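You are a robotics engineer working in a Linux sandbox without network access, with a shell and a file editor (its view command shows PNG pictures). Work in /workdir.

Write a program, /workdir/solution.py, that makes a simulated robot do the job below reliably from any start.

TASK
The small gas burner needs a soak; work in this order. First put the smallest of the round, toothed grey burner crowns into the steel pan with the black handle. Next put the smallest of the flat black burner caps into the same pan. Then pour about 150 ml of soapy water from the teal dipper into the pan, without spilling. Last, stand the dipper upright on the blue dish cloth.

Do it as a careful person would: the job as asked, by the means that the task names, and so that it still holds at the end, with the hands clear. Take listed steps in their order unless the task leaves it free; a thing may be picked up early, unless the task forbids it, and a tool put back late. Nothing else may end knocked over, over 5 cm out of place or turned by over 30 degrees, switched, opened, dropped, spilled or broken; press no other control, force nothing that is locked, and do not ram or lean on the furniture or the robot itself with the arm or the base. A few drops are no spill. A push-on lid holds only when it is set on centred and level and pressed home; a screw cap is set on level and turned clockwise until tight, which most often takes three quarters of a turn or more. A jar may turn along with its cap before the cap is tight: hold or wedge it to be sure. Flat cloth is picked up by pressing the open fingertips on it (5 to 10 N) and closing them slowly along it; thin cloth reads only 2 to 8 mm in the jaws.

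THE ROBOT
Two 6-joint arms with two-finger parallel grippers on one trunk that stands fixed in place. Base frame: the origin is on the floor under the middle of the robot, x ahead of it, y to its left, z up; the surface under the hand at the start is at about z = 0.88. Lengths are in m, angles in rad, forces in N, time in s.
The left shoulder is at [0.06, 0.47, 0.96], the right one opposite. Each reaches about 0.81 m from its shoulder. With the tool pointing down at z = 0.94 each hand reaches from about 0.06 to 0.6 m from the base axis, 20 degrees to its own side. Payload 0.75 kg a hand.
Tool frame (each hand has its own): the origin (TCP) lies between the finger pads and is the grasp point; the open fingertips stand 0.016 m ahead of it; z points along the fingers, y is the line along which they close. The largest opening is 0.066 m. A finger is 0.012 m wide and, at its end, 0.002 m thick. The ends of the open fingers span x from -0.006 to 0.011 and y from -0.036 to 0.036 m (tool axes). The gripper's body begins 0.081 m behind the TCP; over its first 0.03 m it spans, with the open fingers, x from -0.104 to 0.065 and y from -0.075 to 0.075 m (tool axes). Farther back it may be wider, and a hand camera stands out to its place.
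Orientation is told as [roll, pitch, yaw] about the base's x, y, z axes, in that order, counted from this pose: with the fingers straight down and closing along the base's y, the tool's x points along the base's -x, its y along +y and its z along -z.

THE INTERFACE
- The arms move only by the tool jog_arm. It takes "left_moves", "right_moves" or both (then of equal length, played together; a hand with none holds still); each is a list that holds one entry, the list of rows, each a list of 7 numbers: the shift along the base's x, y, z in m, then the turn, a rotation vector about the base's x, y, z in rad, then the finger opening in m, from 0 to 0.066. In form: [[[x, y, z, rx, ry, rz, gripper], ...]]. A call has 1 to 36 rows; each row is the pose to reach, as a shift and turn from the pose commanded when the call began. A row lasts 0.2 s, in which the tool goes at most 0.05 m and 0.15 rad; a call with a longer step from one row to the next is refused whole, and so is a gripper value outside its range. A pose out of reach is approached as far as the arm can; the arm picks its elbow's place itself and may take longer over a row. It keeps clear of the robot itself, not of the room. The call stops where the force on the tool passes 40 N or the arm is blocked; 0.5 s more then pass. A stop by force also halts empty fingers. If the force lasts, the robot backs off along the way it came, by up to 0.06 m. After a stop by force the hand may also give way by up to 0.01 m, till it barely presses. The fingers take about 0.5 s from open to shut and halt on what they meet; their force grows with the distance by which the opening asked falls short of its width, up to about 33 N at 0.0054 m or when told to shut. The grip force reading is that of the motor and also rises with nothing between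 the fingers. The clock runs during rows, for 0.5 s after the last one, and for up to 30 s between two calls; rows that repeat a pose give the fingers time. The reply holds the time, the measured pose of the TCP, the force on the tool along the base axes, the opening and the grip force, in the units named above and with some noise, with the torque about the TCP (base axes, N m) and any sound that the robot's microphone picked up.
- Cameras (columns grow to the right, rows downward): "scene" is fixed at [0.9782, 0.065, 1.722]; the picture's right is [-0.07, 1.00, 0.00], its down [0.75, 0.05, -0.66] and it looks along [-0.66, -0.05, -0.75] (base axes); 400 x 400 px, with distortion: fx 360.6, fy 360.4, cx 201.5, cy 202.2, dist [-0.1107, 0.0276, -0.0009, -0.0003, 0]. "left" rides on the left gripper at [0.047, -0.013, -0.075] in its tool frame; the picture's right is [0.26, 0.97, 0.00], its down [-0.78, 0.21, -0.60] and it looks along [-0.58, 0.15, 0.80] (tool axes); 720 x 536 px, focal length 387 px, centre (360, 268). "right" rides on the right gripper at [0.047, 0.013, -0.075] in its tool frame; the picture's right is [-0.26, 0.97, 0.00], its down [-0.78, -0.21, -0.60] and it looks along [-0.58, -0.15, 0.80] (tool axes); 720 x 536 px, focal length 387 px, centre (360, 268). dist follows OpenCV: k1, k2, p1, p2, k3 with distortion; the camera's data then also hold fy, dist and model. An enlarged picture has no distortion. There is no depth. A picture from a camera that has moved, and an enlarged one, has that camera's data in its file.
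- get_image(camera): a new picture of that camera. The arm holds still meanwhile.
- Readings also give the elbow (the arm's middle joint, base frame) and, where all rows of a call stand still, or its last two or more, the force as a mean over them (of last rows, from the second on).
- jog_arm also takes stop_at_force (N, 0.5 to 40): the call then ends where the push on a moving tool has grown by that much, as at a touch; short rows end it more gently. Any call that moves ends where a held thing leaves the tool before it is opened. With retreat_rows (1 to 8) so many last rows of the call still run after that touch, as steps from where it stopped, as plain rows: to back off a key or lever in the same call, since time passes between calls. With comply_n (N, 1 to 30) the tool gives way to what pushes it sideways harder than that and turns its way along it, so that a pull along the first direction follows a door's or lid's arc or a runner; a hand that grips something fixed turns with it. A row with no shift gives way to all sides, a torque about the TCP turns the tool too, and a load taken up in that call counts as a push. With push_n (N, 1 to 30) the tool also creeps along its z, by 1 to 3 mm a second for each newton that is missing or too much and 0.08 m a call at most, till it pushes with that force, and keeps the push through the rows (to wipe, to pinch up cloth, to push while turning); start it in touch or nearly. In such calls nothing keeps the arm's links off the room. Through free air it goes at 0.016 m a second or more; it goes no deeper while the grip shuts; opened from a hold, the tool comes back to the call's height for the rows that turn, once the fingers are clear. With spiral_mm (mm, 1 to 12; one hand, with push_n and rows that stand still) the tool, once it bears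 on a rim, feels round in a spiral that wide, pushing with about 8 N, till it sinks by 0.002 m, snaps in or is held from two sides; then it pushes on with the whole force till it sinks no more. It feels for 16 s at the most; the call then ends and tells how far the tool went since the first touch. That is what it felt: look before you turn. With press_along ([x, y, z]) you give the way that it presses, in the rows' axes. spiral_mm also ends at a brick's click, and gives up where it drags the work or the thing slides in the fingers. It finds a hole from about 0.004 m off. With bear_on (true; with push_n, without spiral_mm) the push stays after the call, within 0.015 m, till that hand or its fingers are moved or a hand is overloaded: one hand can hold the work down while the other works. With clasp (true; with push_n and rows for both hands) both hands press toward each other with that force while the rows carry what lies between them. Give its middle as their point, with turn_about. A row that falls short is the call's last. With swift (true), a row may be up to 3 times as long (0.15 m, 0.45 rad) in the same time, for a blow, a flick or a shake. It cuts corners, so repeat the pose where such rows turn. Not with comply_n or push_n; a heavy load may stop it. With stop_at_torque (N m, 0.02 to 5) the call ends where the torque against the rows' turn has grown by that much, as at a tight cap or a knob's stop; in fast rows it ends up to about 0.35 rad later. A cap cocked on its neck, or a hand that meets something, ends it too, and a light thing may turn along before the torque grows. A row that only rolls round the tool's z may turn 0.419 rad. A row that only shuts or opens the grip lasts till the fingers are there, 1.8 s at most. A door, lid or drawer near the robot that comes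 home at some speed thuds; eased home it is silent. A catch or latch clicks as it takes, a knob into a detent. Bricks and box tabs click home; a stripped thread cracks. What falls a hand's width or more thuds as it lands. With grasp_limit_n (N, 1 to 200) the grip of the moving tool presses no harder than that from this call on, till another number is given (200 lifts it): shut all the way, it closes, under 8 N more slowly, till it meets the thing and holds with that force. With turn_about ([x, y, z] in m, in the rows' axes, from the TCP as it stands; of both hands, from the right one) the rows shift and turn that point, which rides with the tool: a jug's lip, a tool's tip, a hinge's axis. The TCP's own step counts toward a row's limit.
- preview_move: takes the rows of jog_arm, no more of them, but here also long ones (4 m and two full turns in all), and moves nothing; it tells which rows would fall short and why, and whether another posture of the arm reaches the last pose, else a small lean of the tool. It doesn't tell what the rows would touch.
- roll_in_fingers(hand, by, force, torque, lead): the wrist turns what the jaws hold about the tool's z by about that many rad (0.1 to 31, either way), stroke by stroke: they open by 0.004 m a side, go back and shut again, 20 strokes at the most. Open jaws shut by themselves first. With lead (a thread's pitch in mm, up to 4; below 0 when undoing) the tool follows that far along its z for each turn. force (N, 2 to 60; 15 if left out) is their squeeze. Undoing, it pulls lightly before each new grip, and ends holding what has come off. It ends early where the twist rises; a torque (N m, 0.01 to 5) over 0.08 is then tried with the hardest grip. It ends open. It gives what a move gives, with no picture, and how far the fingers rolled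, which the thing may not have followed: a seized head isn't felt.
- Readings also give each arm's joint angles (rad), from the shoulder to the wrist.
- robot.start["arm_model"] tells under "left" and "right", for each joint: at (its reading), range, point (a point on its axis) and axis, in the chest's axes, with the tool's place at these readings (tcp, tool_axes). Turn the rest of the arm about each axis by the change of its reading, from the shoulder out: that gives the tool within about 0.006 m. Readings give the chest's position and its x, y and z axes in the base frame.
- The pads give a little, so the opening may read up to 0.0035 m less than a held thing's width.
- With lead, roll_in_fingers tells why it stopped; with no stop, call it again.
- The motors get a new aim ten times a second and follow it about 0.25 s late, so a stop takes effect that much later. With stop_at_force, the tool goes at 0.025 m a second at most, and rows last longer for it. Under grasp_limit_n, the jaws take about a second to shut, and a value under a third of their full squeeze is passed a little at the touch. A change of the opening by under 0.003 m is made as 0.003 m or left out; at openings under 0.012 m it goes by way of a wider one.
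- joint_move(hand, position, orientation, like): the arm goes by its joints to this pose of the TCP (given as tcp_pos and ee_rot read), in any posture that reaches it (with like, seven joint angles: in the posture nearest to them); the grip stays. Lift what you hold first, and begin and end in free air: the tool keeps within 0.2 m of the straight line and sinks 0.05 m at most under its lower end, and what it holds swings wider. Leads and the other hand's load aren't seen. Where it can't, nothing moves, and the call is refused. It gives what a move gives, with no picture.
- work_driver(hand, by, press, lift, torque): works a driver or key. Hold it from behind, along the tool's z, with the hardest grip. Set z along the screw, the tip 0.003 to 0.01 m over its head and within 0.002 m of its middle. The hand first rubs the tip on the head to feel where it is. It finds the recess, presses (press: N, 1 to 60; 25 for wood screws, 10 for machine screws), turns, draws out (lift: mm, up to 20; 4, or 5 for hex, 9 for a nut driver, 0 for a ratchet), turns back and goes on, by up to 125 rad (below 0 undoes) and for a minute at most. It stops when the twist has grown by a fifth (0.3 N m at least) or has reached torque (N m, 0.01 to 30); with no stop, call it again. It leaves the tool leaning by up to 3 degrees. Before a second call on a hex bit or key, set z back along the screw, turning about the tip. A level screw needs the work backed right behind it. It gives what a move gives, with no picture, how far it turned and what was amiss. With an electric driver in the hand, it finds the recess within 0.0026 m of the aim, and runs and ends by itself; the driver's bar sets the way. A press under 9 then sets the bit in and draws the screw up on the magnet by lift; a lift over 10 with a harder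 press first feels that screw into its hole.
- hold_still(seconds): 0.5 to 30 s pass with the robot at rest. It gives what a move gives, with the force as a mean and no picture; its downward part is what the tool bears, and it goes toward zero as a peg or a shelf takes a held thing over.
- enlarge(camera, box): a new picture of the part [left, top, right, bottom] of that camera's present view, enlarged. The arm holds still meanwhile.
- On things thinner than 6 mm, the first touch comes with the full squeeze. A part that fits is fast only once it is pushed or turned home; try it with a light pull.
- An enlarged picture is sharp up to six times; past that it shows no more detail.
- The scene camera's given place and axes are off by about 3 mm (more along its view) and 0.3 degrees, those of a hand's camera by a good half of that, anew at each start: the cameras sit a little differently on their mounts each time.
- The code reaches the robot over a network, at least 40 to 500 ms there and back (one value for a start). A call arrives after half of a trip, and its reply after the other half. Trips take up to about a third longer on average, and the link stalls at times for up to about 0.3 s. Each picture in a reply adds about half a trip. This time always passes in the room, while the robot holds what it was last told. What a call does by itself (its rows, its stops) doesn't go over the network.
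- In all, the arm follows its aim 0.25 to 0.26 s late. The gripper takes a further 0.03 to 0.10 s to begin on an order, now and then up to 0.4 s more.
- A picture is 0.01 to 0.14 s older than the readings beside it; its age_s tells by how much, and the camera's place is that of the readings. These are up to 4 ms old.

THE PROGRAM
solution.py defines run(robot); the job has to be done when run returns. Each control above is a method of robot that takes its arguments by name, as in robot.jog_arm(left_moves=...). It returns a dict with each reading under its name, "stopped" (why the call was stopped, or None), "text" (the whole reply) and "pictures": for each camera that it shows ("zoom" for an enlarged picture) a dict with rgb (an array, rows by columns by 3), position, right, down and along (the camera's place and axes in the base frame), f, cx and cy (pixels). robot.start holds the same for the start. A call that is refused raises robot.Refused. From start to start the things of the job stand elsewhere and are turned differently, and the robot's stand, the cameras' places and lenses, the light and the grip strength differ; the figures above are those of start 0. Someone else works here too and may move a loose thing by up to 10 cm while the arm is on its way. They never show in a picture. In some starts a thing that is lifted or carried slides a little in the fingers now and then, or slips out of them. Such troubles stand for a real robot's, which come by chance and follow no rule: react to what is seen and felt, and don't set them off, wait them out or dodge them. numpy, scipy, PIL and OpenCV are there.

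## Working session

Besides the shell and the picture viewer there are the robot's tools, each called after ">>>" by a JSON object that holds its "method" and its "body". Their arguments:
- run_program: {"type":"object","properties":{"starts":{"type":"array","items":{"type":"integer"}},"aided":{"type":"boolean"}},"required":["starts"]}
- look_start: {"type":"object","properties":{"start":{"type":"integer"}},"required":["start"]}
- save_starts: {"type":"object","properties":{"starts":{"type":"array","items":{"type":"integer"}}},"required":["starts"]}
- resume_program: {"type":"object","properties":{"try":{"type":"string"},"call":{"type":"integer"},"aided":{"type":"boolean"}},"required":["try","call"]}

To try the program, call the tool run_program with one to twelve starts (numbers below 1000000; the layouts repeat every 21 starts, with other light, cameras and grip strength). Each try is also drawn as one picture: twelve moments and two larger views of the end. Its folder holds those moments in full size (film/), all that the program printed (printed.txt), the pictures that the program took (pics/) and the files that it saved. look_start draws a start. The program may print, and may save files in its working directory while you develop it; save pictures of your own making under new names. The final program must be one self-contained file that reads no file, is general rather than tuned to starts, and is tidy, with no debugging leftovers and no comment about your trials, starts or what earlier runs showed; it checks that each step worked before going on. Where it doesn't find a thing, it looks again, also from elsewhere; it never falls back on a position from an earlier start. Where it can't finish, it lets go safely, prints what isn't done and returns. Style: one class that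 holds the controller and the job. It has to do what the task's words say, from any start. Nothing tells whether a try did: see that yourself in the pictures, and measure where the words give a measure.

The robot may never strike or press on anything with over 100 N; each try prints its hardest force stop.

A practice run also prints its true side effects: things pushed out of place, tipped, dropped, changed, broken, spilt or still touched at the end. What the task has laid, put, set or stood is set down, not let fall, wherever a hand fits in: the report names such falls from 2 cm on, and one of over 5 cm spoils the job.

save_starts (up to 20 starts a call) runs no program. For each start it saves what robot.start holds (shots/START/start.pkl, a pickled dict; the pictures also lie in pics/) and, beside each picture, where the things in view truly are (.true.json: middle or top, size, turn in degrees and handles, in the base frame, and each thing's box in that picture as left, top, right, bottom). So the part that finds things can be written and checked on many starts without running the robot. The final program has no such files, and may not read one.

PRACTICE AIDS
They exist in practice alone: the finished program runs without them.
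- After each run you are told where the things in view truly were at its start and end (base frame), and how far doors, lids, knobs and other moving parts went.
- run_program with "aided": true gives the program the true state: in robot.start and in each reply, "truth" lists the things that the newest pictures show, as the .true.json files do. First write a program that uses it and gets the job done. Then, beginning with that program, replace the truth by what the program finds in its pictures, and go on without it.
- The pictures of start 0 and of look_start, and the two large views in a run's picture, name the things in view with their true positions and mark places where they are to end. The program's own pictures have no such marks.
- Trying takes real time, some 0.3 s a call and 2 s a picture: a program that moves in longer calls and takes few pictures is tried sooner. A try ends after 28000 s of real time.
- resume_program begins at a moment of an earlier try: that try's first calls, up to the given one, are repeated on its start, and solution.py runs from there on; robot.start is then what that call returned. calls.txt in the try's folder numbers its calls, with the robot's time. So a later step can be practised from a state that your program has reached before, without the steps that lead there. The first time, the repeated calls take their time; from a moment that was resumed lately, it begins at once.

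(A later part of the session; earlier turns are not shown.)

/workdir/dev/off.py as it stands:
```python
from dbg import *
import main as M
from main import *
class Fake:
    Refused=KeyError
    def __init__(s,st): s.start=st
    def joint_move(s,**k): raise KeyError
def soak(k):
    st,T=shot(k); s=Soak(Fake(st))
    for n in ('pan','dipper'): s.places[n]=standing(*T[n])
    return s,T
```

```bash
cd /workdir/dev; sed -n 640,930p main.py
```

```text
    def zoom(self, point, half):
        """An enlarged picture from the scene camera of what lies within `half` of the point."""
        size = self.scene.rgb.shape[0]
        width = int(np.clip(2 * half / pixel_size(self.scene, point), size / 6, size))
        corner = np.clip(project(self.scene, point) - width / 2, 0, size - width).astype(int).tolist()
        reply = self.robot.enlarge(camera='scene', box=corner + [corner[0] + width, corner[1] + width])
        return self.scene_view(reply['pictures']['zoom'])

    def camera(self, arm):
        return self.tool(arm) @ pose(arm.mount_shift) @ arm.mount

    def hand_view(self, arm):
        view = view_of(self.robot.get_image(camera=arm.name)['pictures'][arm.name])
        view.frame = self.camera(arm)
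        for side in (-1, 1):
            cover(view, apply(self.tool(arm), finger(arm.gap, side)), 12)
        return view

    def spot(self, view, kind, near, half, spread, least_share, height=TABLE):
        """The frame of the thing of this kind that the picture shows best within `half` of `near`,
        or None if less than `least_share` of its outline shows."""
        known, best = self.places.get(kind.name), None
        lowered = Record(**{**vars(view), 'frame': pose(UP * (TABLE - height)) @ view.frame})
        guesses = []
        for place in candidates(lowered, kind, near, half)[:4]:
            direction, clear = (0.0, 1.0) if kind.handle is None else handle_direction(view, kind, place)
            if clear > 0.4:
                guesses.append((onto_teeth(lowered, kind, place) if kind is CROWN else place, direction))
            elif known is not None and apart(known, pose(place)) < 0.025:
                guesses.append((place, yaw_of(known)))
        if known is not None and apart(known, pose(near)) < 0.01:
            guesses.append((origin(known), yaw_of(known)))
        for place, direction in guesses:
            frame, share = fit(view, kind, standing(place, direction, height), spread, 0.005)
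            if share > least_share and self.passes_for(view, kind, frame, height == TABLE):
                best, least_share = frame, share + 0.02
        return best

    def passes_for(self, view, kind, frame, on_table):
        """Whether what has the outline of a thing of this kind also has its looks, and is not ruled out."""
        if any(other is kind and apart(frame, place) < 1.5 * kind.radius for other, place in self.decoys):
            return False
        if kind is PAN:
            return 'pan' in self.places and apart(self.places['pan'], frame) < 0.12 or is_steel(view, frame)
        return kind is DIPPER or top_matches(view, kind, frame) and (not on_table or stands_free(view, frame))

    def look_for(self, kind, near, half):
        """Looks with the scene camera; what it finds also serves the hands as a landmark."""
        size = 0.03 if kind.handle is None else 0.16
        view = self.zoom(np.r_[near[:2], TABLE + kind.top / 2], max(half, 0.03) + size)
        if self.left.holding:
            cover(view, apply(self.dipper(), DIPPER_BOWL), 3)
        frame = self.spot(view, kind, near, half, (0.01, 0.01, 1e-6, 1e-6, 1e-6, 0.05), kind.scene_share)
        if frame is not None:
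            mark = self.marks.get(kind.name)
            if mark is None or norm(mark.place - origin(frame)) > 0.004:
                self.marks[kind.name] = Record(place=origin(frame), error=0.004 if kind is CROWN else 0.002)
            self.places[kind.name] = frame
        return frame is not None

    def has_left(self, kind, place, within):
        """Whether the thing was last seen over `within` off the place; for the dipper, a turn counts too."""
        now = self.places[kind.name]
        return apart(place, now) > within or kind is DIPPER and abs(wrap(yaw_of(now) - yaw_of(place))) > 0.15

    def check_place(self, kind, within):
        """Breaks off if the scene camera shows that the thing has been moved."""
        place = self.places[kind.name]
        if self.look_for(kind, origin(place), 0.12) and self.has_left(kind, place, within):
            raise RuntimeError(f'the {kind.name} is not where it was')
        self.places[kind.name] = place

    def find(self, kind):
        """Finds a thing wherever it stands: at its last place, in the whole scene, and else with a hand."""
        known = self.places.get(kind.name)
        if known is not None and self.look_for(kind, origin(known), 0.02):
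            return
        self.park(self.left)
        self.park(self.right)
        everywhere = np.array([0.5, 0, TABLE]), 0.6
        for middle, half in (everywhere if known is None else (origin(known), 0.2), everywhere):
            places = candidates(self.overview(), kind, middle, half)
            places = [place for place in places if 0.17 < place[0] < 0.75 and not self.in_pan(place, kind)]
            if any(self.look_for(kind, place, kind.radius) for place in places[:8]):
                return
        arm = self.left if kind is DIPPER else self.right
        likeliest = origin(self.places.get(kind.name, self.places.get('pan', pose(middle))))
        if any(self.sight(arm, kind, place, 0.15) for place in self.sweep(arm, likeliest)):
            return
        if kind.handle is None:
            self.places.pop(kind.name, None)
        self.decoys.clear()
        raise RuntimeError(f'the {kind.name} is nowhere to be seen')

    def in_pan(self, place, kind):
        return kind is not PAN and 'pan' in self.places and norm((place - origin(self.places['pan']))[:2]) < PAN.radius

    def sweep(self, arm, likeliest):
        """Points the hand's camera at one part of the table after the other, the likeliest first."""
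        bearings = np.sign(-arm.points[1][1]) * np.array([0.1, 0.5, 0.9, 1.2])
        places = origin(standing(arm.points[1])) + np.vstack([reach * heading(bearings) for reach in (0.3, 0.48)])
        for place in sorted([origin(standing(likeliest)), *places], key=lambda place: norm(place - likeliest)):
            if self.peer(arm, place, 0.22):
                yield place

    def peer(self, arm, point, distance, twist=0.0, lean=0.2):
        """Brings the hand where its camera sees the point between the fingertips. False if it cannot."""
        outward = bearing(arm.points[1], point)
        leans = lean + np.arange(0, 0.7, 0.1)
        rotations = turn(UP * outward) @ turn(leans[:, None] * [0, -1, 0]) @ turn(UP * twist) @ TOOL_DOWN
        frames = pose(point - rotations @ [0.03 - 0.4 * distance, 0, distance], rotations)
        good = margin(arm, solve(arm, frames)) > 0.1
        if good.any():
            self.travel(arm, frames[np.argmax(good)])
        return good.any()

    def sight(self, arm, kind, near=None, half=0.12):
        """Looks for a thing with the hand's camera, and learns from it how the arm's readings err."""
        sure = len(arm.sights) >= 3
        tilt = 0.02 if sure or kind is CROWN else 0.07
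        spread = (0.01, 0.01, 0.004 if sure else 0.015, tilt, tilt, 0.05)
        view, near = self.hand_view(arm), origin(self.places[kind.name]) if near is None else near
        frame = self.spot(view, kind, near, half, spread, kind.hand_share)
        if frame is None or self.in_pan(origin(frame), kind):
            return False
        mark = self.marks.get(kind.name)
        if mark is None or norm((mark.place - origin(frame))[:2]) > (0.012 if sure else 0.06):
            mark = self.marks[kind.name] = Record(place=origin(standing(origin(frame))), error=0.03)
        seen = inv(view.frame) @ frame
        arm.sights.append(Record(angles=arm.angles, seen=seen, mark=mark, kind=kind))
        self.calibrate(arm)
        frame = self.camera(arm) @ seen
        self.places[kind.name] = standing(origin(frame), yaw_of(frame), (frame[2, 3] + TABLE) / 2)
        return True

    def look_down(self, kind, twist):
        """Brings the right hand's camera over a thing. False if it does not show the thing there."""
        arm = self.right
        return self.peer(arm, origin(self.places[kind.name]), 0.2, twist, 0.15) and self.sight(arm, kind)

    def confirm(self, kind):
        """Rules out the place of a thing unless the right hand sees it there too."""
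        if not any(self.look_down(kind, twist) for twist in (0.0, 1.2)):
            self.decoys.append((kind, self.places.pop(kind.name)))
            raise RuntimeError(f'the hand does not see the {kind.name} where it was thought to be')

    @staticmethod
    def calibrate(arm):
        """Fits the offsets of the arm's joints, foot and camera to all that its camera has seen."""
        marks = list({id(sight.mark): sight.mark for sight in arm.sights}.values())
        which = [[id(mark) for mark in marks].index(id(sight.mark)) for sight in arm.sights]
        angles, seen = (np.array([getattr(sight, key) for sight in arm.sights]) for key in ('angles', 'seen'))
        middles = np.array([pose(UP * sight.kind.height) for sight in arm.sights])
        errors = 0.001 + 0.004 * norm(origin(seen), axis=1)[:, None]
        tilt_errors = np.array([[sight.kind.tilt_error] for sight in arm.sights])
        spread = np.r_[0.015, 0.015, 0.015, 0.05, 0.05, 0.02, 0.01, 0.01, 0.004, [0.0015] * 3]

        def cost(x):
            arm.offsets, arm.shift, arm.mount_shift = np.split(x[:12] * spread, [6, 9])
            places = np.array([mark.place + np.r_[shift * mark.error, 0]
                               for mark, shift in zip(marks, x[12:].reshape(-1, 2))])
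            found = true_tool(arm, angles) @ pose(arm.mount_shift) @ arm.mount @ seen @ middles
            misses = (origin(found) - origin(middles) - places[which]) / errors
            return np.r_[x, misses.ravel(), (found[:, :2, 2] / tilt_errors).ravel()]

        cost(least_squares(cost, np.zeros(12 + 2 * len(marks)), loss='soft_l1', f_scale=1.5).x)

    def learn_arm(self, arm, kind, distance):
        """Looks at a thing from three sides, so that the arm's error is known before the hand goes near."""
        for twist, lean, more in ((0.0, 0.2, 0.05), (1.1, 0.4, 0.0), (-1.1, 0.1, 0.02)):
            if self.peer(arm, origin(self.places[kind.name]) + UP * kind.height, distance + more, twist, lean):
                self.sight(arm, kind)

    def range_scene(self):
        """Corrects the scene camera's distance by the size at which it shows the standing dipper."""
        if not self.look_for(DIPPER, origin(self.places['dipper']), 0.02):
            return
        place = self.places['dipper']
        view = self.zoom(origin(place) + UP * 0.05, 0.115)
        frame, share = fit(view, DIPPER, place, (0.02, 0.02, 0.02, 1e-6, 1e-6, 0.02), 0.003)
        if share > 0.6:
            self.scene_shift = self.scene_shift + origin(place) - origin(frame)
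            self.marks.clear()

    def see_cloth(self, view):
        """Corrects the middle of the blue cloth as far as the picture calls for. Returns the share of it that shows."""
        step = 0.004
        cover(view, apply(self.dipper() if self.left.holding else self.places['dipper'], DIPPER_BOWL), 2)
        cover(view, apply(self.places['pan'], rings((PAN.radius, 0), (PAN.radius, PAN.top))), 2)
        cells = level_grid((0.55, 0), TABLE, 0.55, step)
        colours, free = sample(view.rgb, project(view, cells)), sample(view.free, project(view, cells))
        shade = colours.mean(2) * free
        white = np.median(colours[shade > np.percentile(shade[shade > 0], 60)], axis=0)
        red, green, blue = np.moveaxis(colours / white, 2, 0)
        bluish = (red < 0.72 * blue) & (red > 0.45 * blue) & (green < 0.93 * blue) & (blue > 0.3)
        votes = np.float32(free * np.where(bluish, 1, -0.3 * (red > 0.5)))
        around, yaws = level_grid((0, 0), 0, 0.148, step), np.arange(16) * np.pi / 32
        squares = [np.float32(np.abs(around @ turn(UP * yaw)).max(-1) < CLOTH_SIDE / 2) for yaw in yaws]
        score = np.max([cv2.filter2D(votes, -1, square / square.sum()) for square in squares], axis=0)
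        best = np.argmax(score if self.cloth is None else score - 0.8 * norm(cells - self.cloth, axis=-1))
        if score.flat[best] > 0.15:
            self.cloth = cells.reshape(-1, 3)[best]
        return score.flat[best]

    def find_cloth(self):
        """Finds the cloth, with the left hand's camera if the scene camera shows too little of it."""
        arm = self.left
        self.park(arm)
        if self.see_cloth(self.overview()) < CLOTH_SHOWING:
            self.learn_arm(arm, DIPPER, 0.17)
            for _ in self.sweep(arm, origin(self.places['dipper']) if self.cloth is None else self.cloth):
                if self.see_cloth(self.hand_view(arm)) > CLOTH_SHOWING:
                    break
            self.park(arm)
        if self.cloth is None:
            raise RuntimeError('the cloth is nowhere to be seen')

    # -------------------------------------------------------------- crown and cap

    def plan_pinch(self, kind):
        """The tool's frame for taking a part from the table, with level fingertips clear of its neighbours."""
        arm, place = self.right, origin(self.places[kind.name])
        yaws, pitches, _ = block(np.arange(-12, 12) * np.pi / 12, np.arange(-5, 6) * 0.125, 0).T
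        rotations = turn(yaws[:, None] * UP) @ turn(pitches[:, None] * [0, 1, 0]) @ TOOL_DOWN
        lowest = np.sign(-rotations[:, 2, 0].round(3))
        tips = np.c_[0.002 + 0.004 * lowest, 0 * lowest, 0 * lowest + 0.016]
        frames = pose(place + UP * kind.tips, rotations) @ pose(-tips)
        angles = solve(arm, frames)
        reach = np.minimum(margin(arm, angles), margin(arm, solve(arm, pose(UP * 0.11) @ frames)))
        room = self.clearance(apply(frames, HAND), ignore=[kind.name])
        score = 30 * np.minimum(room, 0.03) + 3 * np.minimum(reach, 0.2) - np.abs(np.abs(pitches) - kind.pitch)
        score -= 0.05 * np.abs(np.nan_to_num(angles[:, 5])) + 0.5 * (pitches < 0)
        best = np.argmax(np.where(reach > 0.03, score, -np.inf))
        if reach[best] <= 0.03 or room[best] < -0.003:
            raise RuntimeError(f'the hand cannot get at the {kind.name}')
        return inv(pose(place)) @ frames[best]

    def close_in(self, arm, kind, aim, backs):
        """Goes down to a thing step by step, seeing after each step that it is still there."""
        self.travel(arm, aim(self.places[kind.name], backs[0]))
        for back in backs:
            place = self.places[kind.name]
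            self.move(arm, aim(place, back), 0.5, 0.003)
            seen = self.sight(arm, kind) or self.look_for(kind, origin(place), 0.02)
            if not seen or self.has_left(kind, place, 0.015):
                raise RuntimeError(f'the {kind.name} is not where it was')

    def pick(self, kind):
        """Takes the part and lifts it just off the table."""
        arm = self.right
        self.grip(arm, OPEN)
        self.find(PAN)
        self.find(kind)
        self.confirm(kind)
        pinch = self.plan_pinch(kind)

        def aim(place, back=0.0):
            return pose(origin(place) + UP * back) @ pinch

        self.close_in(arm, kind, aim, (0.11, 0.06, kind.top + 0.012 - kind.tips))
        place = self.places[kind.name]
        self.move(arm, aim(place, kind.top + 0.008 - kind.tips), 0.3, 0.0012)
        with suppress(RuntimeError):
            self.move(arm, aim(place), 0.3)
            if self.tool(arm)[2, 3] - aim(place)[2, 3] > kind.shortfall:
                self.move(arm, aim(place), 0.3)
        self.grasp(arm, kind, standing(origin(self.tool(arm) @ inv(pinch))))
        pan = self.places['pan']
        away = max(0, 0.145 - apart(pan, place)) * heading(bearing(origin(pan), origin(place)))
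        self.lift(arm, UP * SKIM_HEIGHT + np.array([[1], [0.5], [0]]) * away, 0.6)

    def load(self):
        """Points of the right hand's fingers and of the part in them, in the tool's frame."""
        kind = self.right.holding
        part = rings((kind.radius, kind.rim), (0.01, 0), count=24)
        return np.vstack([fingers(self.right.gap + LETTING_GO), apply(self.hold, part)])

    def room_for_load(self, frames):
        """How far the right hand and its part stay from the things, whether they are outside the pan or in it."""
        points = apply(frames, self.load())
        return np.minimum(np.maximum(self.clearance(points), self.clearance(points, in_pan=True)),
                          self.clearance(apply(frames, PALM)))

    def low_way(self, goal, skim=SKIM_HEIGHT):
        """Joint angles that turn the hand and take it to the goal, with its part no higher than the things
        in the way demand, for a part that slips should not fall far. Also returns how many of them stay low."""
        arm, end = self.right, solve(self.right, goal)[0]
        if np.isnan(end).any():
            raise RuntimeError('the right arm does not reach there')
        stops = [arm.angles, np.r_[arm.angles[:5], end[5]], end]
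```

```bash
cd /workdir/dev; sed -n 930,1185p main.py
```

```text
        stops = [arm.angles, np.r_[arm.angles[:5], end[5]], end]
        frames = true_tool(arm, np.vstack([np.linspace(a, b, 25) for a, b in zip(stops, stops[1:])]))
        frames[:, 2, 3] += TABLE - apply(frames, self.load())[..., 2].min(1)
        heights = np.arange(skim, 0.14, 0.005)[:, None]
        tight = self.room_for_load(pose(heights * UP)[:, None] @ frames) < 0.017
        heights = maximum_filter1d(np.maximum(tight * (heights + 0.005), skim).max(0), 5)
        path = np.vstack([solve(arm, pose(heights[:, None] * UP) @ frames), end])
        reached = margin(arm, path) > -0.02
        return continuous(arm.angles[5], path[reached]), np.argmax(np.r_[heights, 1][reached] > skim + 0.012)

    def plan_propping(self):
        """The tool's frames before and at the place where the cap in the hand stands on its edge against the pan's
        outer wall, or None if the hand cannot bring it there."""
        arm, pan, pitch = self.right, origin(self.places['pan']), np.arcsin(self.hold[0, 2])
        tilted = pose(rotation=turn([0, max(pitch - PROPPED_TILT, -0.8), 0]) @ TOOL_DOWN)
        cap = apply(tilted @ self.hold, CAP.parts[0][0])
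        tilted[:3, 3] = -PAN.outside - cap[:, 0].max(), 0, -cap[:, 2].min()
        sides = np.arange(-8, 9) * 0.2
        around = pose(np.r_[pan[:2], TABLE], turn((bearing(arm.points[1], pan) + sides[:, None]) * UP))
        frames = np.stack([around @ pose((-0.04, 0, 0.015)) @ tilted, around @ tilted], 1)
        reach = margin(arm, solve(arm, frames)).reshape(-1, 2).min(1)
        room = self.clearance(apply(frames, PALM)).min(1)
        good = (reach > 0.08) & (room > 0.01) & (pitch > 0.3)
        score = 5 * np.minimum(reach, 0.3) + 30 * np.minimum(room, 0.025) - 0.2 * np.abs(sides)
        score -= 5 * norm(origin(frames[:, 0]) - origin(self.tool(arm)), axis=1)
        return frames[np.argmax(np.where(good, score, -np.inf))] if good.any() else None

    def take_deeper(self):
        """The flat cap comes off the table by the very fingertips. To hold it safely over the pan's rim,
        the hand props it against the pan and takes it anew, unless it will not stay standing there."""
        arm, taken, frames = self.right, self.right.taken, self.plan_propping()
        if frames is None or self.toppled > 1:
            return
        before, propped = frames
        self.follow(arm, self.low_way(before, 0.015)[0], 1.2)
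        self.check_place(PAN, 0.006)
        self.move(arm, pose(0.2 * (origin(before) - origin(propped))) @ propped, 0.4, 0.002)
        self.move(arm, propped, 0.3, 0.0015)
        place = propped @ self.hold
        self.places['cap'] = standing(origin(place))
        self.toppled += 1
        self.grip(arm, arm.gap + LETTING_GO)
        self.move(arm, propped @ pose(origin(self.hold @ pose(UP * CAP.height)) - DEEP_HOLD), 0.3, 0.002)
        self.grasp(arm, CAP, place)
        arm.taken, self.toppled = taken, 0
        self.move(arm, before, 0.6)

    def plan_setting(self):
        """The tool's frame for letting a part go low in the pan. The crown goes in the middle and the cap is leant
        on it, so that the water gets under both. The hand leans, so that its widening fingers pass the rim."""
        arm, pan = self.right, origin(self.places['pan']) * [1, 1, 0]
        outward = bearing(arm.points[1], pan)
        spins, leans, _ = block(outward + np.arange(-11, 12) * np.pi / 12, np.arange(10) * 0.075, 0).T
        rotations = turn((spins[:, None] + np.pi) * UP) @ turn(leans[:, None] * [0, 1, 0]) @ TOOL_DOWN
        turned = pose(-rotations @ origin(self.hold) * [1, 1, 0], rotations)
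        turned[:, 2, 3] = TABLE + PAN.floor - apply(turned, self.load())[..., 2].min(1)
        offsets, heights, _ = block(np.arange(9) * 0.004, (0.003, 0.008, 0.014, 0.021), 0).T
        spots = offsets[:, None, None] * heading(spins) + heights[:, None, None] * UP
        frames = (pose(pan + spots) @ turned).reshape(-1, 4, 4)
        parts = frames @ self.hold
        stretch = norm(apply(frames @ inv(arm.tool), arm.points[4:5])[:, 0] - arm.points[1], axis=1)
        score = 3 * np.minimum(self.room_for_load(frames), 0.002) - np.maximum(stretch - EASY_REACH, 0)
        score += 0.03 * parts[:, 2, 2] - parts[:, 2, 3] - 0.1 * stretch
        if 'crown' in self.places:
            score -= 2 * np.abs(norm((origin(parts) - origin(self.places['crown']))[:, :2], axis=1) - LEANING)
        else:
            score -= 0.4 * norm((origin(parts) - pan)[:, :2], axis=1)
        for batch in np.array_split(frames[np.argsort(-score)], 40):
            reach = np.minimum(margin(arm, solve(arm, batch)), margin(arm, solve(arm, self.over_pan(batch))))
            if reach.max() > 0.08:
                return batch[np.argmax(reach > 0.08)]
        raise RuntimeError('the hand cannot get into the pan')

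    def over_pan(self, setting):
        return pose(UP * 0.1 + 0.03 * heading(bearing(origin(self.places['pan']), self.right.points[1]))) @ setting

    def set_in_pan(self, kind):
        """Carries the part up to the pan, over its rim and down into it, and lets it go there."""
        arm, setting = self.right, self.plan_setting()
        to_middle = (origin(self.places['pan']) - origin(setting @ self.hold)) * [1, 1, 0]
        path, low = self.low_way(pose(0.7 * to_middle + UP * 0.02) @ setting)
        self.follow(arm, path[:max(low, 1)], 1.4)
        self.check_place(PAN, 0.006)
        self.follow(arm, path[low:])
        self.move(arm, pose(UP * 0.015) @ setting, 0.5, 0.002)
        self.move(arm, setting, 0.3, 0.003)
        if self.tool(arm)[2, 3] - setting[2, 3] > 0.018:
            raise RuntimeError(f'the {kind.name} does not get down into the pan')
        self.places[kind.name] = standing(origin(self.tool(arm) @ self.hold), height=TABLE + PAN.floor)
        self.grip(arm, arm.gap + LETTING_GO)
        self.move(arm, self.over_pan(setting), 0.4)

    def put_back(self):
        """Sets the part in the right hand down where it was taken from."""
        arm, place = self.right, self.right.taken @ inv(self.hold)
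        place[2, 3] += TABLE - apply(place, self.load())[:, 2].min()
        self.follow(arm, self.low_way(pose(UP * SKIM_HEIGHT) @ place)[0])
        self.move(arm, pose(UP * 0.002) @ place, 0.3)
        self.places[arm.holding.name] = arm.taken
        self.grip(arm, OPEN)

    def lies_in_pan(self, kind):
        """Looks into the pan for the part, from another side if need be."""
        arm, expected = self.right, self.places.pop(kind.name, None)
        self.grip(arm, OPEN)
        for twist in (0.0, 1.2, -1.2):
            if self.look_down(PAN, twist):
                view, pan, spread = self.hand_view(arm), self.places['pan'], (0.01, 0.01, 0.008, 0.15, 0.15, 0.05)
                look_through(view, apply(pan, rings((PAN.inside - 0.002, PAN.top))))
                frame = self.spot(view, kind, origin(pan), 0.045, spread, 0.8 * kind.hand_share, TABLE + PAN.floor)
                if frame is not None and self.in_pan(origin(frame), kind):
                    seen = standing(origin(frame), height=TABLE + PAN.floor)
                    self.places[kind.name] = seen if expected is None or apart(expected, seen) > 0.008 else expected
                    return True
        return False

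    def put_in_pan(self, kind):
        if self.right.holding is not kind:
            if kind.name not in self.places and self.lies_in_pan(kind):
                return
            self.pick(kind)
            if kind is CAP:
                self.take_deeper()
        self.set_in_pan(kind)
        if not self.lies_in_pan(kind):
            raise RuntimeError(f'the {kind.name} is not to be seen in the pan')

    # -------------------------------------------------------------- the dipper

    def ease(self, places):
        """How readily the hand takes and lifts the dipper at each of the places; below zero it cannot."""
        arm, grips = self.left, places @ HANDLE_GRIP
        reach = np.minimum(margin(arm, solve(arm, grips)), margin(arm, solve(arm, pose(UP * SKIM_HEIGHT) @ grips)))
        hand = apply(grips, HAND)
        room, depth = self.clearance(hand, ignore=['dipper', 'crown', 'cap']), np.maximum(places[:, 0, 3], BARE_DEPTH)
        return np.minimum(reach - 0.03, 10 * np.minimum(room - 0.005, depth + 0.03 - hand[..., 0].max(-1)))

    def plan_swing(self):
        """A grip on the handle from above, and the least turn and shift on the table that make the dipper easy
        to take. The latter are given as changes of its frame."""
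        arm, place, share = self.left, self.places['dipper'], np.linspace(0, 1, 12)[:, None]
        inward = heading(bearing(origin(place), arm.points[1]) - yaw_of(place))
        spins, pulls, _ = block(np.arange(-8, 9) * 0.3, (0, 0.03, 0.06), 0).T
        ways = np.array([pose(share * pull * inward, turn(share * spin * UP)) for spin, pull in zip(spins, pulls)])
        body = apply(place @ ways, DIPPER_BODY)
        score = 10 * np.minimum(self.ease(place @ ways[:, -1]), 0.2) - 0.3 * np.abs(spins) - 5 * pulls
        score += 100 * np.minimum(self.clearance(body, ignore=['dipper', 'crown', 'cap']).min(1), 0.012)
        score -= 100 * np.maximum(body[..., 0].max((1, 2)) - max(body[0, 0, :, 0].max(), BARE_DEPTH), 0)
        score -= 100 * np.maximum(TABLE_EDGE + 0.05 - origin(place @ ways[:, -1])[:, 0], 0)
        way = ways[np.argmax(score)]
        flips, leans, _ = block((0, np.pi), np.arange(-4, 5) * 0.1, 0).T
        grips = pose(SWING_GRIP, turn(leans[:, None] * [0, 1, 0]) @ turn(flips[:, None] * UP) @ TOOL_DOWN)
        frames = np.concatenate([[pose(UP * 0.06) @ place], place @ way]) @ grips[:, None]
        angles = solve(arm, frames).reshape(len(grips), -1, 6)
        reach = margin(arm, continuous(angles[:, :1, 5], angles)).min(1)
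        best = np.argmax(np.minimum(reach, 0.25) - 0.2 * np.abs(leans))
        if reach[best] < 0:
            raise RuntimeError('the hand cannot get at the dipper')
        return grips[best], way

    def swing_dipper(self):
        """Turns a dipper whose handle points an awkward way, without lifting it."""
        arm, (grip, way) = self.left, self.plan_swing()
        self.close_in(arm, DIPPER, lambda place, back: pose(UP * back) @ place @ grip, (0.06, 0.035))
        place = self.places['dipper']
        self.move(arm, place @ grip, 0.4, 0.002)
        self.grip(arm, 0)
        try:
            if abs(arm.gap - DIPPER.gap) < 0.009:
                self.follow(arm, continuous(arm.angles[5], solve(arm, pose(UP * 0.001) @ place @ way @ grip)), 0.3)
        finally:
            self.grip(arm, OPEN)
        self.places['dipper'] = place @ way[-1]
        self.lift(arm, UP * np.array([[0.06], [0.04]]), 0.5)
        self.find(DIPPER)

    def take_dipper(self):
        """Takes the dipper by its handle and lifts it just off the table."""
        arm = self.left

        def aim(place, back):
            return self.before(arm, place @ HANDLE_GRIP, back)

        self.park(self.right)
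        self.grip(arm, OPEN)
        self.find(PAN)
        self.find(DIPPER)
        if len(arm.sights) < 3:
            self.learn_arm(arm, DIPPER, 0.17)
        if self.ease(self.places['dipper'][None])[0] < 0:
            self.swing_dipper()
        self.close_in(arm, DIPPER, aim, (0.13, 0.085))
        place = self.places['dipper']
        for back in (0.045, 0.0):
            self.move(arm, aim(place, back), 0.4, 0.002)
            self.check_place(DIPPER, 0.012)
        self.grasp(arm, DIPPER, self.places['dipper'])
        self.watch_dipper()
        inward = heading(bearing(origin(self.tool(arm)), arm.points[1]))
        self.lift(arm, UP * 0.028 + np.arange(4)[:, None] * 0.015 * inward, 0.15, 0.006)
        self.hold = self.hold @ pose(GRIPPED, turn([0, -0.06, 0])) @ pose(-GRIPPED)
        self.watch_dipper()

    def dipper(self):
        return self.tool(self.left) @ self.hold

    def watch_dipper(self):
        """Sees how the dipper hangs in the hand. Returns the picture, or None if it does not show that."""
        expected = self.dipper()
        view = self.zoom(apply(expected, np.array([[0.02, 0, 0.055]]))[0], 0.115)
        for slip in sorted(block(0, np.arange(-1, 5) * -0.1, (-0.08, 0, 0.08)), key=norm):
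            guess = expected @ pose(BEARING, turn(slip)) @ pose(-BEARING)
            frame, share = fit(view, DIPPER, guess, (0.004, 0.004, 0.004, 0.06, 0.06, 0.04), 0.008, GRIPPED)
            if share > 0.28:
                self.hold = inv(self.tool(self.left)) @ frame
                return view
        return None

    def dipper_load(self):
        """Points of the dipper and of the hand that holds it, in the dipper's frame."""
        return np.vstack([DIPPER_BODY, apply(inv(self.hold), HAND[::3])])

    def room_for(self, frames):
        """The left arm's joint angles with the dipper at the frames, and how far it then stays from the pan."""
        angles = solve(self.left, frames @ inv(self.hold)).reshape(*frames.shape[:-2], 6)
        return angles, self.clearance(apply(frames, self.dipper_load()), ignore=['crown', 'cap'])

    def bring(self, frames, speed):
        """Takes the dipper through the frames, and rights it if the fingers tell that it has slid meanwhile."""
        arm, gap = self.left, self.left.gap
        self.follow(arm, continuous(arm.angles[5], solve(arm, frames @ inv(self.hold))), speed)
        if abs(arm.gap - gap) > 0.0015:
            self.steady(frames[-1])

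    def steady(self, frame, within=0.003):
        """Brings the dipper itself to a frame near by, however it now hangs in the hand."""
        self.watch_dipper()
        self.move(self.left, frame @ inv(self.hold), 0.3, within)

    def raised(self, frames, first, last):
        """Lifts ways of the dipper off the table, from the first height to the last one, and between them no higher
        than the things in the way demand, for a dipper that slips should not fall far."""
        points, heights = apply(frames, self.dipper_load()), np.full(frames.shape[:2], TABLE + SKIM_HEIGHT)
        for height in np.arange(TABLE + SKIM_HEIGHT, CARRY_HEIGHT, 0.008):
            tight = self.clearance(points + UP * height, ignore=['crown', 'cap']) < 0.012
            heights[tight] = height + 0.008
        depths = points[..., 0].max(-1)
        heights[(depths > BARE_DEPTH) & (depths > depths[:, :1] + 0.003)] = CARRY_HEIGHT
        heights = maximum_filter1d(heights, 3)
        heights = np.c_[np.full(len(heights), first), heights, np.full(len(heights), last)]
        heights = np.minimum(np.maximum.accumulate(heights, 1), np.maximum.accumulate(heights[:, ::-1], 1)[:, ::-1])
        return pose(heights[:, 1:, None] * UP) @ np.concatenate([frames, frames[:, -1:]], 1)

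    def plan_carry(self, goal):
        """The level dipper's frames on a short, low way to the goal that the wrist can follow, or None."""
        arm, now = self.left, self.dipper()
```

```bash
cd /workdir/dev; cat capt.py; cat tr.sh; cat harness.py; cat exp10.py; ls ../runs | tail -20; diff main_053.py main.py
```

```text
from off import *
import sys
for d in sorted(sum([glob.glob(f'/workdir/runs/{p}*') for p in sys.argv[1:]],[])):
    L=pickle.load(open(d+'/log.pkl','rb')); J={j[0]:j for j in pickle.load(open(d+'/jogs.pkl','rb'))}; row=[]; on=False
    for n,(name,k,o) in enumerate(L):
        T={t['name']:t for t in o.get('truth',[])}
        if name!='jog_arm' or 'right_moves' not in k: continue
        g=o['right_finger_gap']; t=T.get('small burner cap')
        held=.0485<g<.054 and k['right_moves'][0][-1][6]==0
        if held or on:
            row.append(f"{n}:{g*1e3:.1f}"+(f"/{t.get('tilt',0):.0f}/{(t['centre'][2]-.88)*1e3:.0f}" if t else ''))
        on=held or on and .055<g<.06
    print(d.split('/')[-1],' '.join(row))
#!/bin/bash
# tr.sh run-dir [pattern]
grep -v -e ' fit ' -e 'stops so far: [0-9]*, the hardest at [0-9]* N.\]$' $1/trace.txt | sed 's/  */ /g' | grep -E "${2:-.}" | cut -c1-${3:-200}


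# ======== debug harness (practice only) ========
import pickle, time, traceback, functools
np.set_printoptions(precision=4, suppress=True, linewidth=200)
def lean_of(frame): return np.arccos(np.clip(abs(frame[2, 2]), 0, 1))
LOG=[]; TRUTH={}; OUT=[]
def say(*a): OUT.append(' '.join(str(x) for x in a))
def true_place(name):
    key={'pan':'milk pan','dipper':'water dipper','cap':'small burner cap','crown':'small burner crown','cloth':'dish cloth'}[name]
    t=TRUTH.get(key)
    if t is None: return np.full(3,np.nan)
    if name in('pan','dipper'):
        p=np.array(t['handles'][0])-{'pan':.16,'dipper':.135}[name]*heading(np.radians(t['yaw'])); p[2]=t['foot_top_z'][0]; return p
    return np.r_[t['centre'][:2],t.get('foot_top_z',[.88])[0]]
class Spy:
    def __init__(s,r):
        s.r=r; s.start=r.start; s.Refused=r.Refused; s.t=0; s.add('start',{},r.start)
    def add(s,n,k,o):
        for t in o.get('truth',[]): TRUTH[t['name']]=t
        s.t=o.get('time_s',s.t)
        o=dict(o); o['pictures']={c:{**p,'rgb':None,'jpg':cv2.imencode('.png' if c=='zoom' else '.jpg',p['rgb'],[cv2.IMWRITE_JPEG_QUALITY,95])[1]} for c,p in o.get('pictures',{}).items()}
        LOG.append((n,k,o))
        x=[l for l in o.get('text','').split('\n') if not l.startswith(('left_','right_','time','chest','taken')) and 'joints allow' not in l and 'times;' not in l and l]
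        if n!='start' and (x or o.get('stopped')): say('   >>',len(LOG)-1,o.get('stopped'),x)
    def __getattr__(s,n):
        def f(**k):
            o=getattr(s.r,n)(**k); s.add(n,k,o); return o
        return f
def brief(x):
    if isinstance(x,Record): return getattr(x,'name','view')
    if isinstance(x,np.ndarray) and x.shape==(4,4): return f'<{origin(x)} y{np.degrees(yaw_of(x)):.0f} l{np.degrees(lean_of(x)):.1f}>'
    if isinstance(x,np.ndarray): return str(x) if x.size<8 else '[..]'
    if isinstance(x,float): return f'{x:.4g}'
    if callable(x) or isinstance(x,(list,tuple)): return '.'
    return str(x)
DEPTH=[0]; STATE=[]
def trace(name,extra=None):
    if not hasattr(Soak,name): return
    f=getattr(Soak,name)
    @functools.wraps(f)
    def g(s,*a,**k):
        DEPTH[0]+=1; n0=len(LOG); c=time.process_time()
        try: r=f(s,*a,**k)
        except RuntimeError as e:
            say(' '*(DEPTH[0]-1)+f'[{n0}-{len(LOG)-1} t{s.robot.t:.0f}] {name}({", ".join(map(brief,a))}) !! {e}'); raise
        finally: DEPTH[0]-=1
        say(' '*DEPTH[0]+f'[{n0}-{len(LOG)-1} t{s.robot.t:.0f} c{time.process_time()-c:.1f}] {name}({", ".join(map(brief,a))}) -> {brief(r)}',extra(s,r,*a) if extra else '')
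        return r
    setattr(Soak,name,g)
def err(s,kind):
    return f'err {((origin(s.places[kind.name])-true_place(kind.name))*1000).round(1)} yaw {np.degrees(yaw_of(s.places[kind.name])):.1f}' if kind.name in s.places else ''
def moved(s,r,arm,frame,*a):
    t=s.tool(arm); return f'miss {((origin(t)-origin(frame))*1000).round(1)} {np.degrees(turn_vector(t[:3,:3]@frame[:3,:3].T)).round(1)} F {LOG[-1][2].get(arm.name+"_force")} m {margin(arm,arm.angles):.2f}'
trace('move',moved); trace('travel',moved)
trace('grip',lambda s,r,arm,*a:f'gap {arm.gap} F {LOG[-1][2].get(arm.name+"_force")} z {s.tool(arm)[2,3]:.4f}')
trace('look_for',lambda s,r,k,*a:err(s,k))
trace('sight',lambda s,r,arm,k,*a:err(s,k)+f' dq {np.degrees(arm.offsets).round(1)} T {(arm.shift*1000).round(1)} m {(arm.mount_shift*1000).round(1)}')
trace('lies_in_pan',lambda s,r,k:err(s,k)+f' true rel {((true_place(k.name)-true_place("pan"))*1000).round(1)} tilt {TRUTH.get("small burner "+k.name,{}).get("tilt")} pan {true_place("pan")}')
def held(s,*a):
    t=TRUTH.get('water dipper',{}); d=s.dipper(); H=apply(d,np.array([[.135,0,.082]]))[0]
    if 'handles' not in t: return f'D {brief(d)} gap {s.left.gap}'
    return f"D {brief(d)} tiltxy {np.degrees(np.arcsin(d[2,:2])).round(1)} true tilt {t.get('tilt')} yaw {t.get('yaw')} foot {t.get('foot_top_z')} low {apply(d,DIPPER_BODY)[:,2].min():.4f} dH {((H-t['handles'][0])*1000).round(1)} gap {s.left.gap}"
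for n in ['watch_dipper','carry','bring']: trace(n,held)
for n in ['plan_pinch','plan_propping','take_deeper','plan_setting','pick','set_in_pan','take_dipper','pour','stand_dipper','set_down','plan_pour','plan_standing','find','survey','put_in_pan','hover']: trace(n)
trace('see_cloth',lambda s,r,*a:f'{s.cloth} true {true_place("cloth")}'); trace('find_cloth'); trace('look_down'); trace('confirm'); trace('stands_on_cloth')
trace('tip',lambda s,*a:f'tipped {np.degrees(s.tipped):.2f}')
trace('gauge',lambda s,r,*a:f'poured {(s.full or r)-r:.0f} held_back {r-water_below(s.tipped,DIPPER_LIP):.0f}')
trace('range_scene',lambda s,r:f'{s.scene_shift}')
JOGS=[]
_jog=Soak.jog
def jog(s,arm,path):
    b=(arm.angles.copy(),arm.asked.copy(),arm.slack.copy()); r=_jog(s,arm,path)
    JOGS.append((len(LOG)-1,arm.name,getattr(arm.holding,'name',None),*b,np.array(path),arm.angles.copy(),arm.asked.copy(),arm.slack.copy())); return r
Soak.jog=jog
_fit=fit
def fit(view,kind,frame,*a):
    r=_fit(view,kind,frame,*a)
    say(' '*DEPTH[0]+f' . fit {kind.name} pic {len(LOG)-1} {brief(r[0])} share {r[1]:.2f}')
    STATE.append((len(LOG)-1,kind.name,view.frame.copy(),frame,r[0],r[1]))
    return r
def run(robot):
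    spy=Spy(robot); s=None
    try:
        s=Soak(spy); (experiment if 'experiment' in globals() else Soak.run)(s)
    except Exception: say(traceback.format_exc()); print(traceback.format_exc()[-300:])
    finally:
        if s is not None and 'pan' in s.places and 'experiment' not in globals(): s.zoom(origin(s.places['pan'])+UP*.03,.09); STATE.append((len(LOG)-1,'end',s.scene_shift,s.places))
        open('trace.txt','w').write('\n'.join(OUT)+'\n')
        pickle.dump(LOG,open('log.pkl','wb')); pickle.dump(STATE,open('fits.pkl','wb')); pickle.dump(JOGS,open('jogs.pkl','wb'))
trace('check_place'); trace('put_back'); trace('draw_back')
trace('low_way',lambda s,r,*a:f'low {r[1]} of {len(r[0])}')
def followed(s,r,arm,path,*a):
    t=s.tool(arm); e=true_tool(arm,path[-1])[0]
    return f'at {origin(t)} miss {((origin(t)-origin(e))*1000).round(1)} q3 {arm.angles[2]:.2f} gap {arm.gap}'

_follow=Soak.follow
def follow(s,arm,path,*a):
    n0=len(LOG); r=_follow(s,arm,path,*a)
    if arm is s.right and arm.holding: say(' '*DEPTH[0]+f'[{n0}-{len(LOG)-1} t{s.robot.t:.0f}] follow',followed(s,r,arm,path))
    return r
Soak.follow=follow

def experiment(s):
    s.find_cloth=lambda:None
    for step in (s.survey,lambda:s.put_in_pan(CROWN),lambda:s.put_in_pan(CAP)): s.persist(step)
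052_start233
052_start234
053_start236
053_start237
053_start238
053_start239
053_start240
053_start241
053_start242
053_start243
053_start244
053_start245
053_start246
053_start247
054_start228
054_start237
054_start243
054_start247
054_start58
054_start62
20d19
< PINCH_PITCH = 0.25
22a22,24
> PROPPED_TILT = 1.22
> # Where the cap's middle is to lie between the pads, in the tool's frame.
> DEEP_HOLD = np.array([0.001, 0, 0.003])
374c376
<                rim=0.012, tips=0.001, shortfall=0.002, scene_share=0.33, hand_share=0.54,
---
>                rim=0.012, pitch=0.25, tips=0.001, shortfall=0.002, scene_share=0.33, hand_share=0.54,
378c380
<              rim=0.001, tips=-0.003, shortfall=0.008, scene_share=0.55, hand_share=0.55,
---
>              rim=0.001, pitch=0.5, tips=-0.003, shortfall=0.008, scene_share=0.55, hand_share=0.55,
381c383
< PAN = Record(name='pan', radius=0.068, height=0.071, top=0.072, inside=0.064, floor=0.004,
---
> PAN = Record(name='pan', radius=0.068, height=0.071, top=0.072, inside=0.064, outside=0.0655, floor=0.004,
453c455
<         self.hold, self.poor_azimuths = None, []
---
>         self.hold, self.toppled, self.poor_azimuths = None, 0, []
869c871
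<         score = 30 * np.minimum(room, 0.03) + 3 * np.minimum(reach, 0.2) - np.abs(np.abs(pitches) - PINCH_PITCH)
---
>         score = 30 * np.minimum(room, 0.03) + 3 * np.minimum(reach, 0.2) - np.abs(np.abs(pitches) - kind.pitch)
922c924
<     def low_way(self, goal):
---
>     def low_way(self, goal, skim=SKIM_HEIGHT):
931c933
<         heights = np.arange(SKIM_HEIGHT, 0.14, 0.005)[:, None]
---
>         heights = np.arange(skim, 0.14, 0.005)[:, None]
933c935
<         heights = maximum_filter1d(np.maximum(tight * (heights + 0.005), SKIM_HEIGHT).max(0), 5)
---
>         heights = maximum_filter1d(np.maximum(tight * (heights + 0.005), skim).max(0), 5)
936c938,975
<         return continuous(arm.angles[5], path[reached]), np.argmax(np.r_[heights, 1][reached] > SKIM_HEIGHT + 0.012)
---
>         return continuous(arm.angles[5], path[reached]), np.argmax(np.r_[heights, 1][reached] > skim + 0.012)
> 
>     def plan_propping(self):
>         """The tool's frames before and at the place where the cap in the hand stands on its edge against the pan's
>         outer wall, or None if the hand cannot bring it there."""
>         arm, pan, pitch = self.right, origin(self.places['pan']), np.arcsin(self.hold[0, 2])
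>         tilted = pose(rotation=turn([0, max(pitch - PROPPED_TILT, -0.8), 0]) @ TOOL_DOWN)
>         cap = apply(tilted @ self.hold, CAP.parts[0][0])
>         tilted[:3, 3] = -PAN.outside - cap[:, 0].max(), 0, -cap[:, 2].min()
>         sides = np.arange(-8, 9) * 0.2
>         around = pose(np.r_[pan[:2], TABLE], turn((bearing(arm.points[1], pan) + sides[:, None]) * UP))
>         frames = np.stack([around @ pose((-0.04, 0, 0.015)) @ tilted, around @ tilted], 1)
>         reach = margin(arm, solve(arm, frames)).reshape(-1, 2).min(1)
>         room = self.clearance(apply(frames, PALM)).min(1)
>         good = (reach > 0.08) & (room > 0.01) & (pitch > 0.3)
>         score = 5 * np.minimum(reach, 0.3) + 30 * np.minimum(room, 0.025) - 0.2 * np.abs(sides)
>         score -= 5 * norm(origin(frames[:, 0]) - origin(self.tool(arm)), axis=1)
>         return frames[np.argmax(np.where(good, score, -np.inf))] if good.any() else None
> 
>     def take_deeper(self):
>         """The flat cap comes off the table by the very fingertips. To hold it safely over the pan's rim,
>         the hand props it against the pan and takes it anew, unless it will not stay standing there."""
>         arm, taken, frames = self.right, self.right.taken, self.plan_propping()
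>         if frames is None or self.toppled > 1:
>             return
>         before, propped = frames
>         self.follow(arm, self.low_way(before, 0.015)[0], 1.2)
>         self.check_place(PAN, 0.006)
>         self.move(arm, pose(0.2 * (origin(before) - origin(propped))) @ propped, 0.4, 0.002)
>         self.move(arm, propped, 0.3, 0.0015)
>         place = propped @ self.hold
>         self.places['cap'] = standing(origin(place))
>         self.toppled += 1
>         self.grip(arm, arm.gap + LETTING_GO)
>         self.move(arm, propped @ pose(origin(self.hold @ pose(UP * CAP.height)) - DEEP_HOLD), 0.3, 0.002)
>         self.grasp(arm, CAP, place)
>         arm.taken, self.toppled = taken, 0
>         self.move(arm, before, 0.6)
973,974d1011
<         if kind is CAP and arm.gap < arm.first_gap - 0.00035:
<             raise RuntimeError('the cap has slid to its rounded edge')
987a1025
>         place[2, 3] += TABLE - apply(place, self.load())[:, 2].min()
1012a1051,1052
>             if kind is CAP:
>                 self.take_deeper()
```

```bash
cd /workdir/dev; python capt.py 054 | head -150
```

```text
054_start228 81:52.7/0/2 82:52.7/0/17 83:52.7/40/35 84:52.7/71/44 86:52.7/71/30 87:52.7/70/26 88:58.6/70/26 89:58.6/70/26 90:52.1/70/26 91:52.1/70/46 92:52.1/54/56 94:52.1/8/44 95:52.1/8/42 96:52.1/8/42 97:52.1/8/26 98:52.1/8/26 99:58.1/21/17 100:58.3/21/17 101:65.9/21/17
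054_start237 73:52.5/0/2 74:52.5/1/19 75:52.5/70/46 77:52.5/70/29 78:52.5/70/26 79:58.7/70/26 80:58.7/70/26 81:51.5/70/26 82:51.5/69/48 83:51.5/53/57 85:51.5/2/52 86:51.5/2/46 87:51.5/2/45 88:51.5/2/45 89:51.5/2/32 90:57.5/20/16 91:57.5/20/16 92:65.5/20/16
054_start243 85:52.6/0/3 86:52.6/1/17 87:52.6/36/37 88:52.6/66/34 90:52.6/70/30 91:52.6/70/27 92:52.6/64/25 93:52.6/64/25 94:58.7/64/25 95:58.7/63/25 96:58.7/63/25 97:49.8/63/25 98:49.8/64/44 99:50.3/42/69 100:50.3/29/38 102:50.3/3/46 103:50.3/3/39 104:50.3/3/26 105:56.3/18/16 106:56.3/18/16 107:66.0/18/16
054_start247 73:52.8/0/2 74:52.6/1/19 75:0.0/0/2 121:52.6/0/2 122:52.6/0/22 123:52.6/70/45 125:52.6/70/31 126:52.6/70/29 127:52.6/70/26 128:52.6/70/26 129:52.6/69/26 130:58.5/64/25 131:58.5/64/25 132:51.3/64/25 133:51.3/63/44 134:50.8/39/64 135:50.8/31/49 137:50.8/6/51 138:50.8/7/44 139:50.8/9/26 140:50.8/9/32 141:50.8/9/25 142:56.8/22/17 143:56.8/22/17 144:65.8/22/17
054_start58 74:52.5/0/2 75:52.5/1/18 76:52.5/71/45 78:52.5/70/28 79:52.5/70/27 80:52.5/70/26 81:52.5/69/26 82:52.5/68/26 83:58.8/68/26 84:58.8/68/26 85:58.8/68/26 86:58.8/68/26 87:50.3/67/26 88:50.3/67/49 89:50.3/47/56 90:50.3/15/35 92:50.3/2/46 93:50.3/2/40 94:50.3/7/25 95:54.8/20/16
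054_start62 68:52.6/0/2 69:52.6/1/22 70:52.6/41/35 71:52.6/69/42 73:52.6/69/30 74:52.6/69/27 75:52.6/72/26 76:52.6/73/26 77:58.6/73/26 78:58.6/73/26 79:52.6/73/26 80:52.6/73/45 81:52.6/34/52 82:52.5/37/55 84:52.5/9/45 85:52.5/9/41 86:52.5/9/26 87:58.6/23/18 88:58.6/23/18 89:65.9/23/18
```

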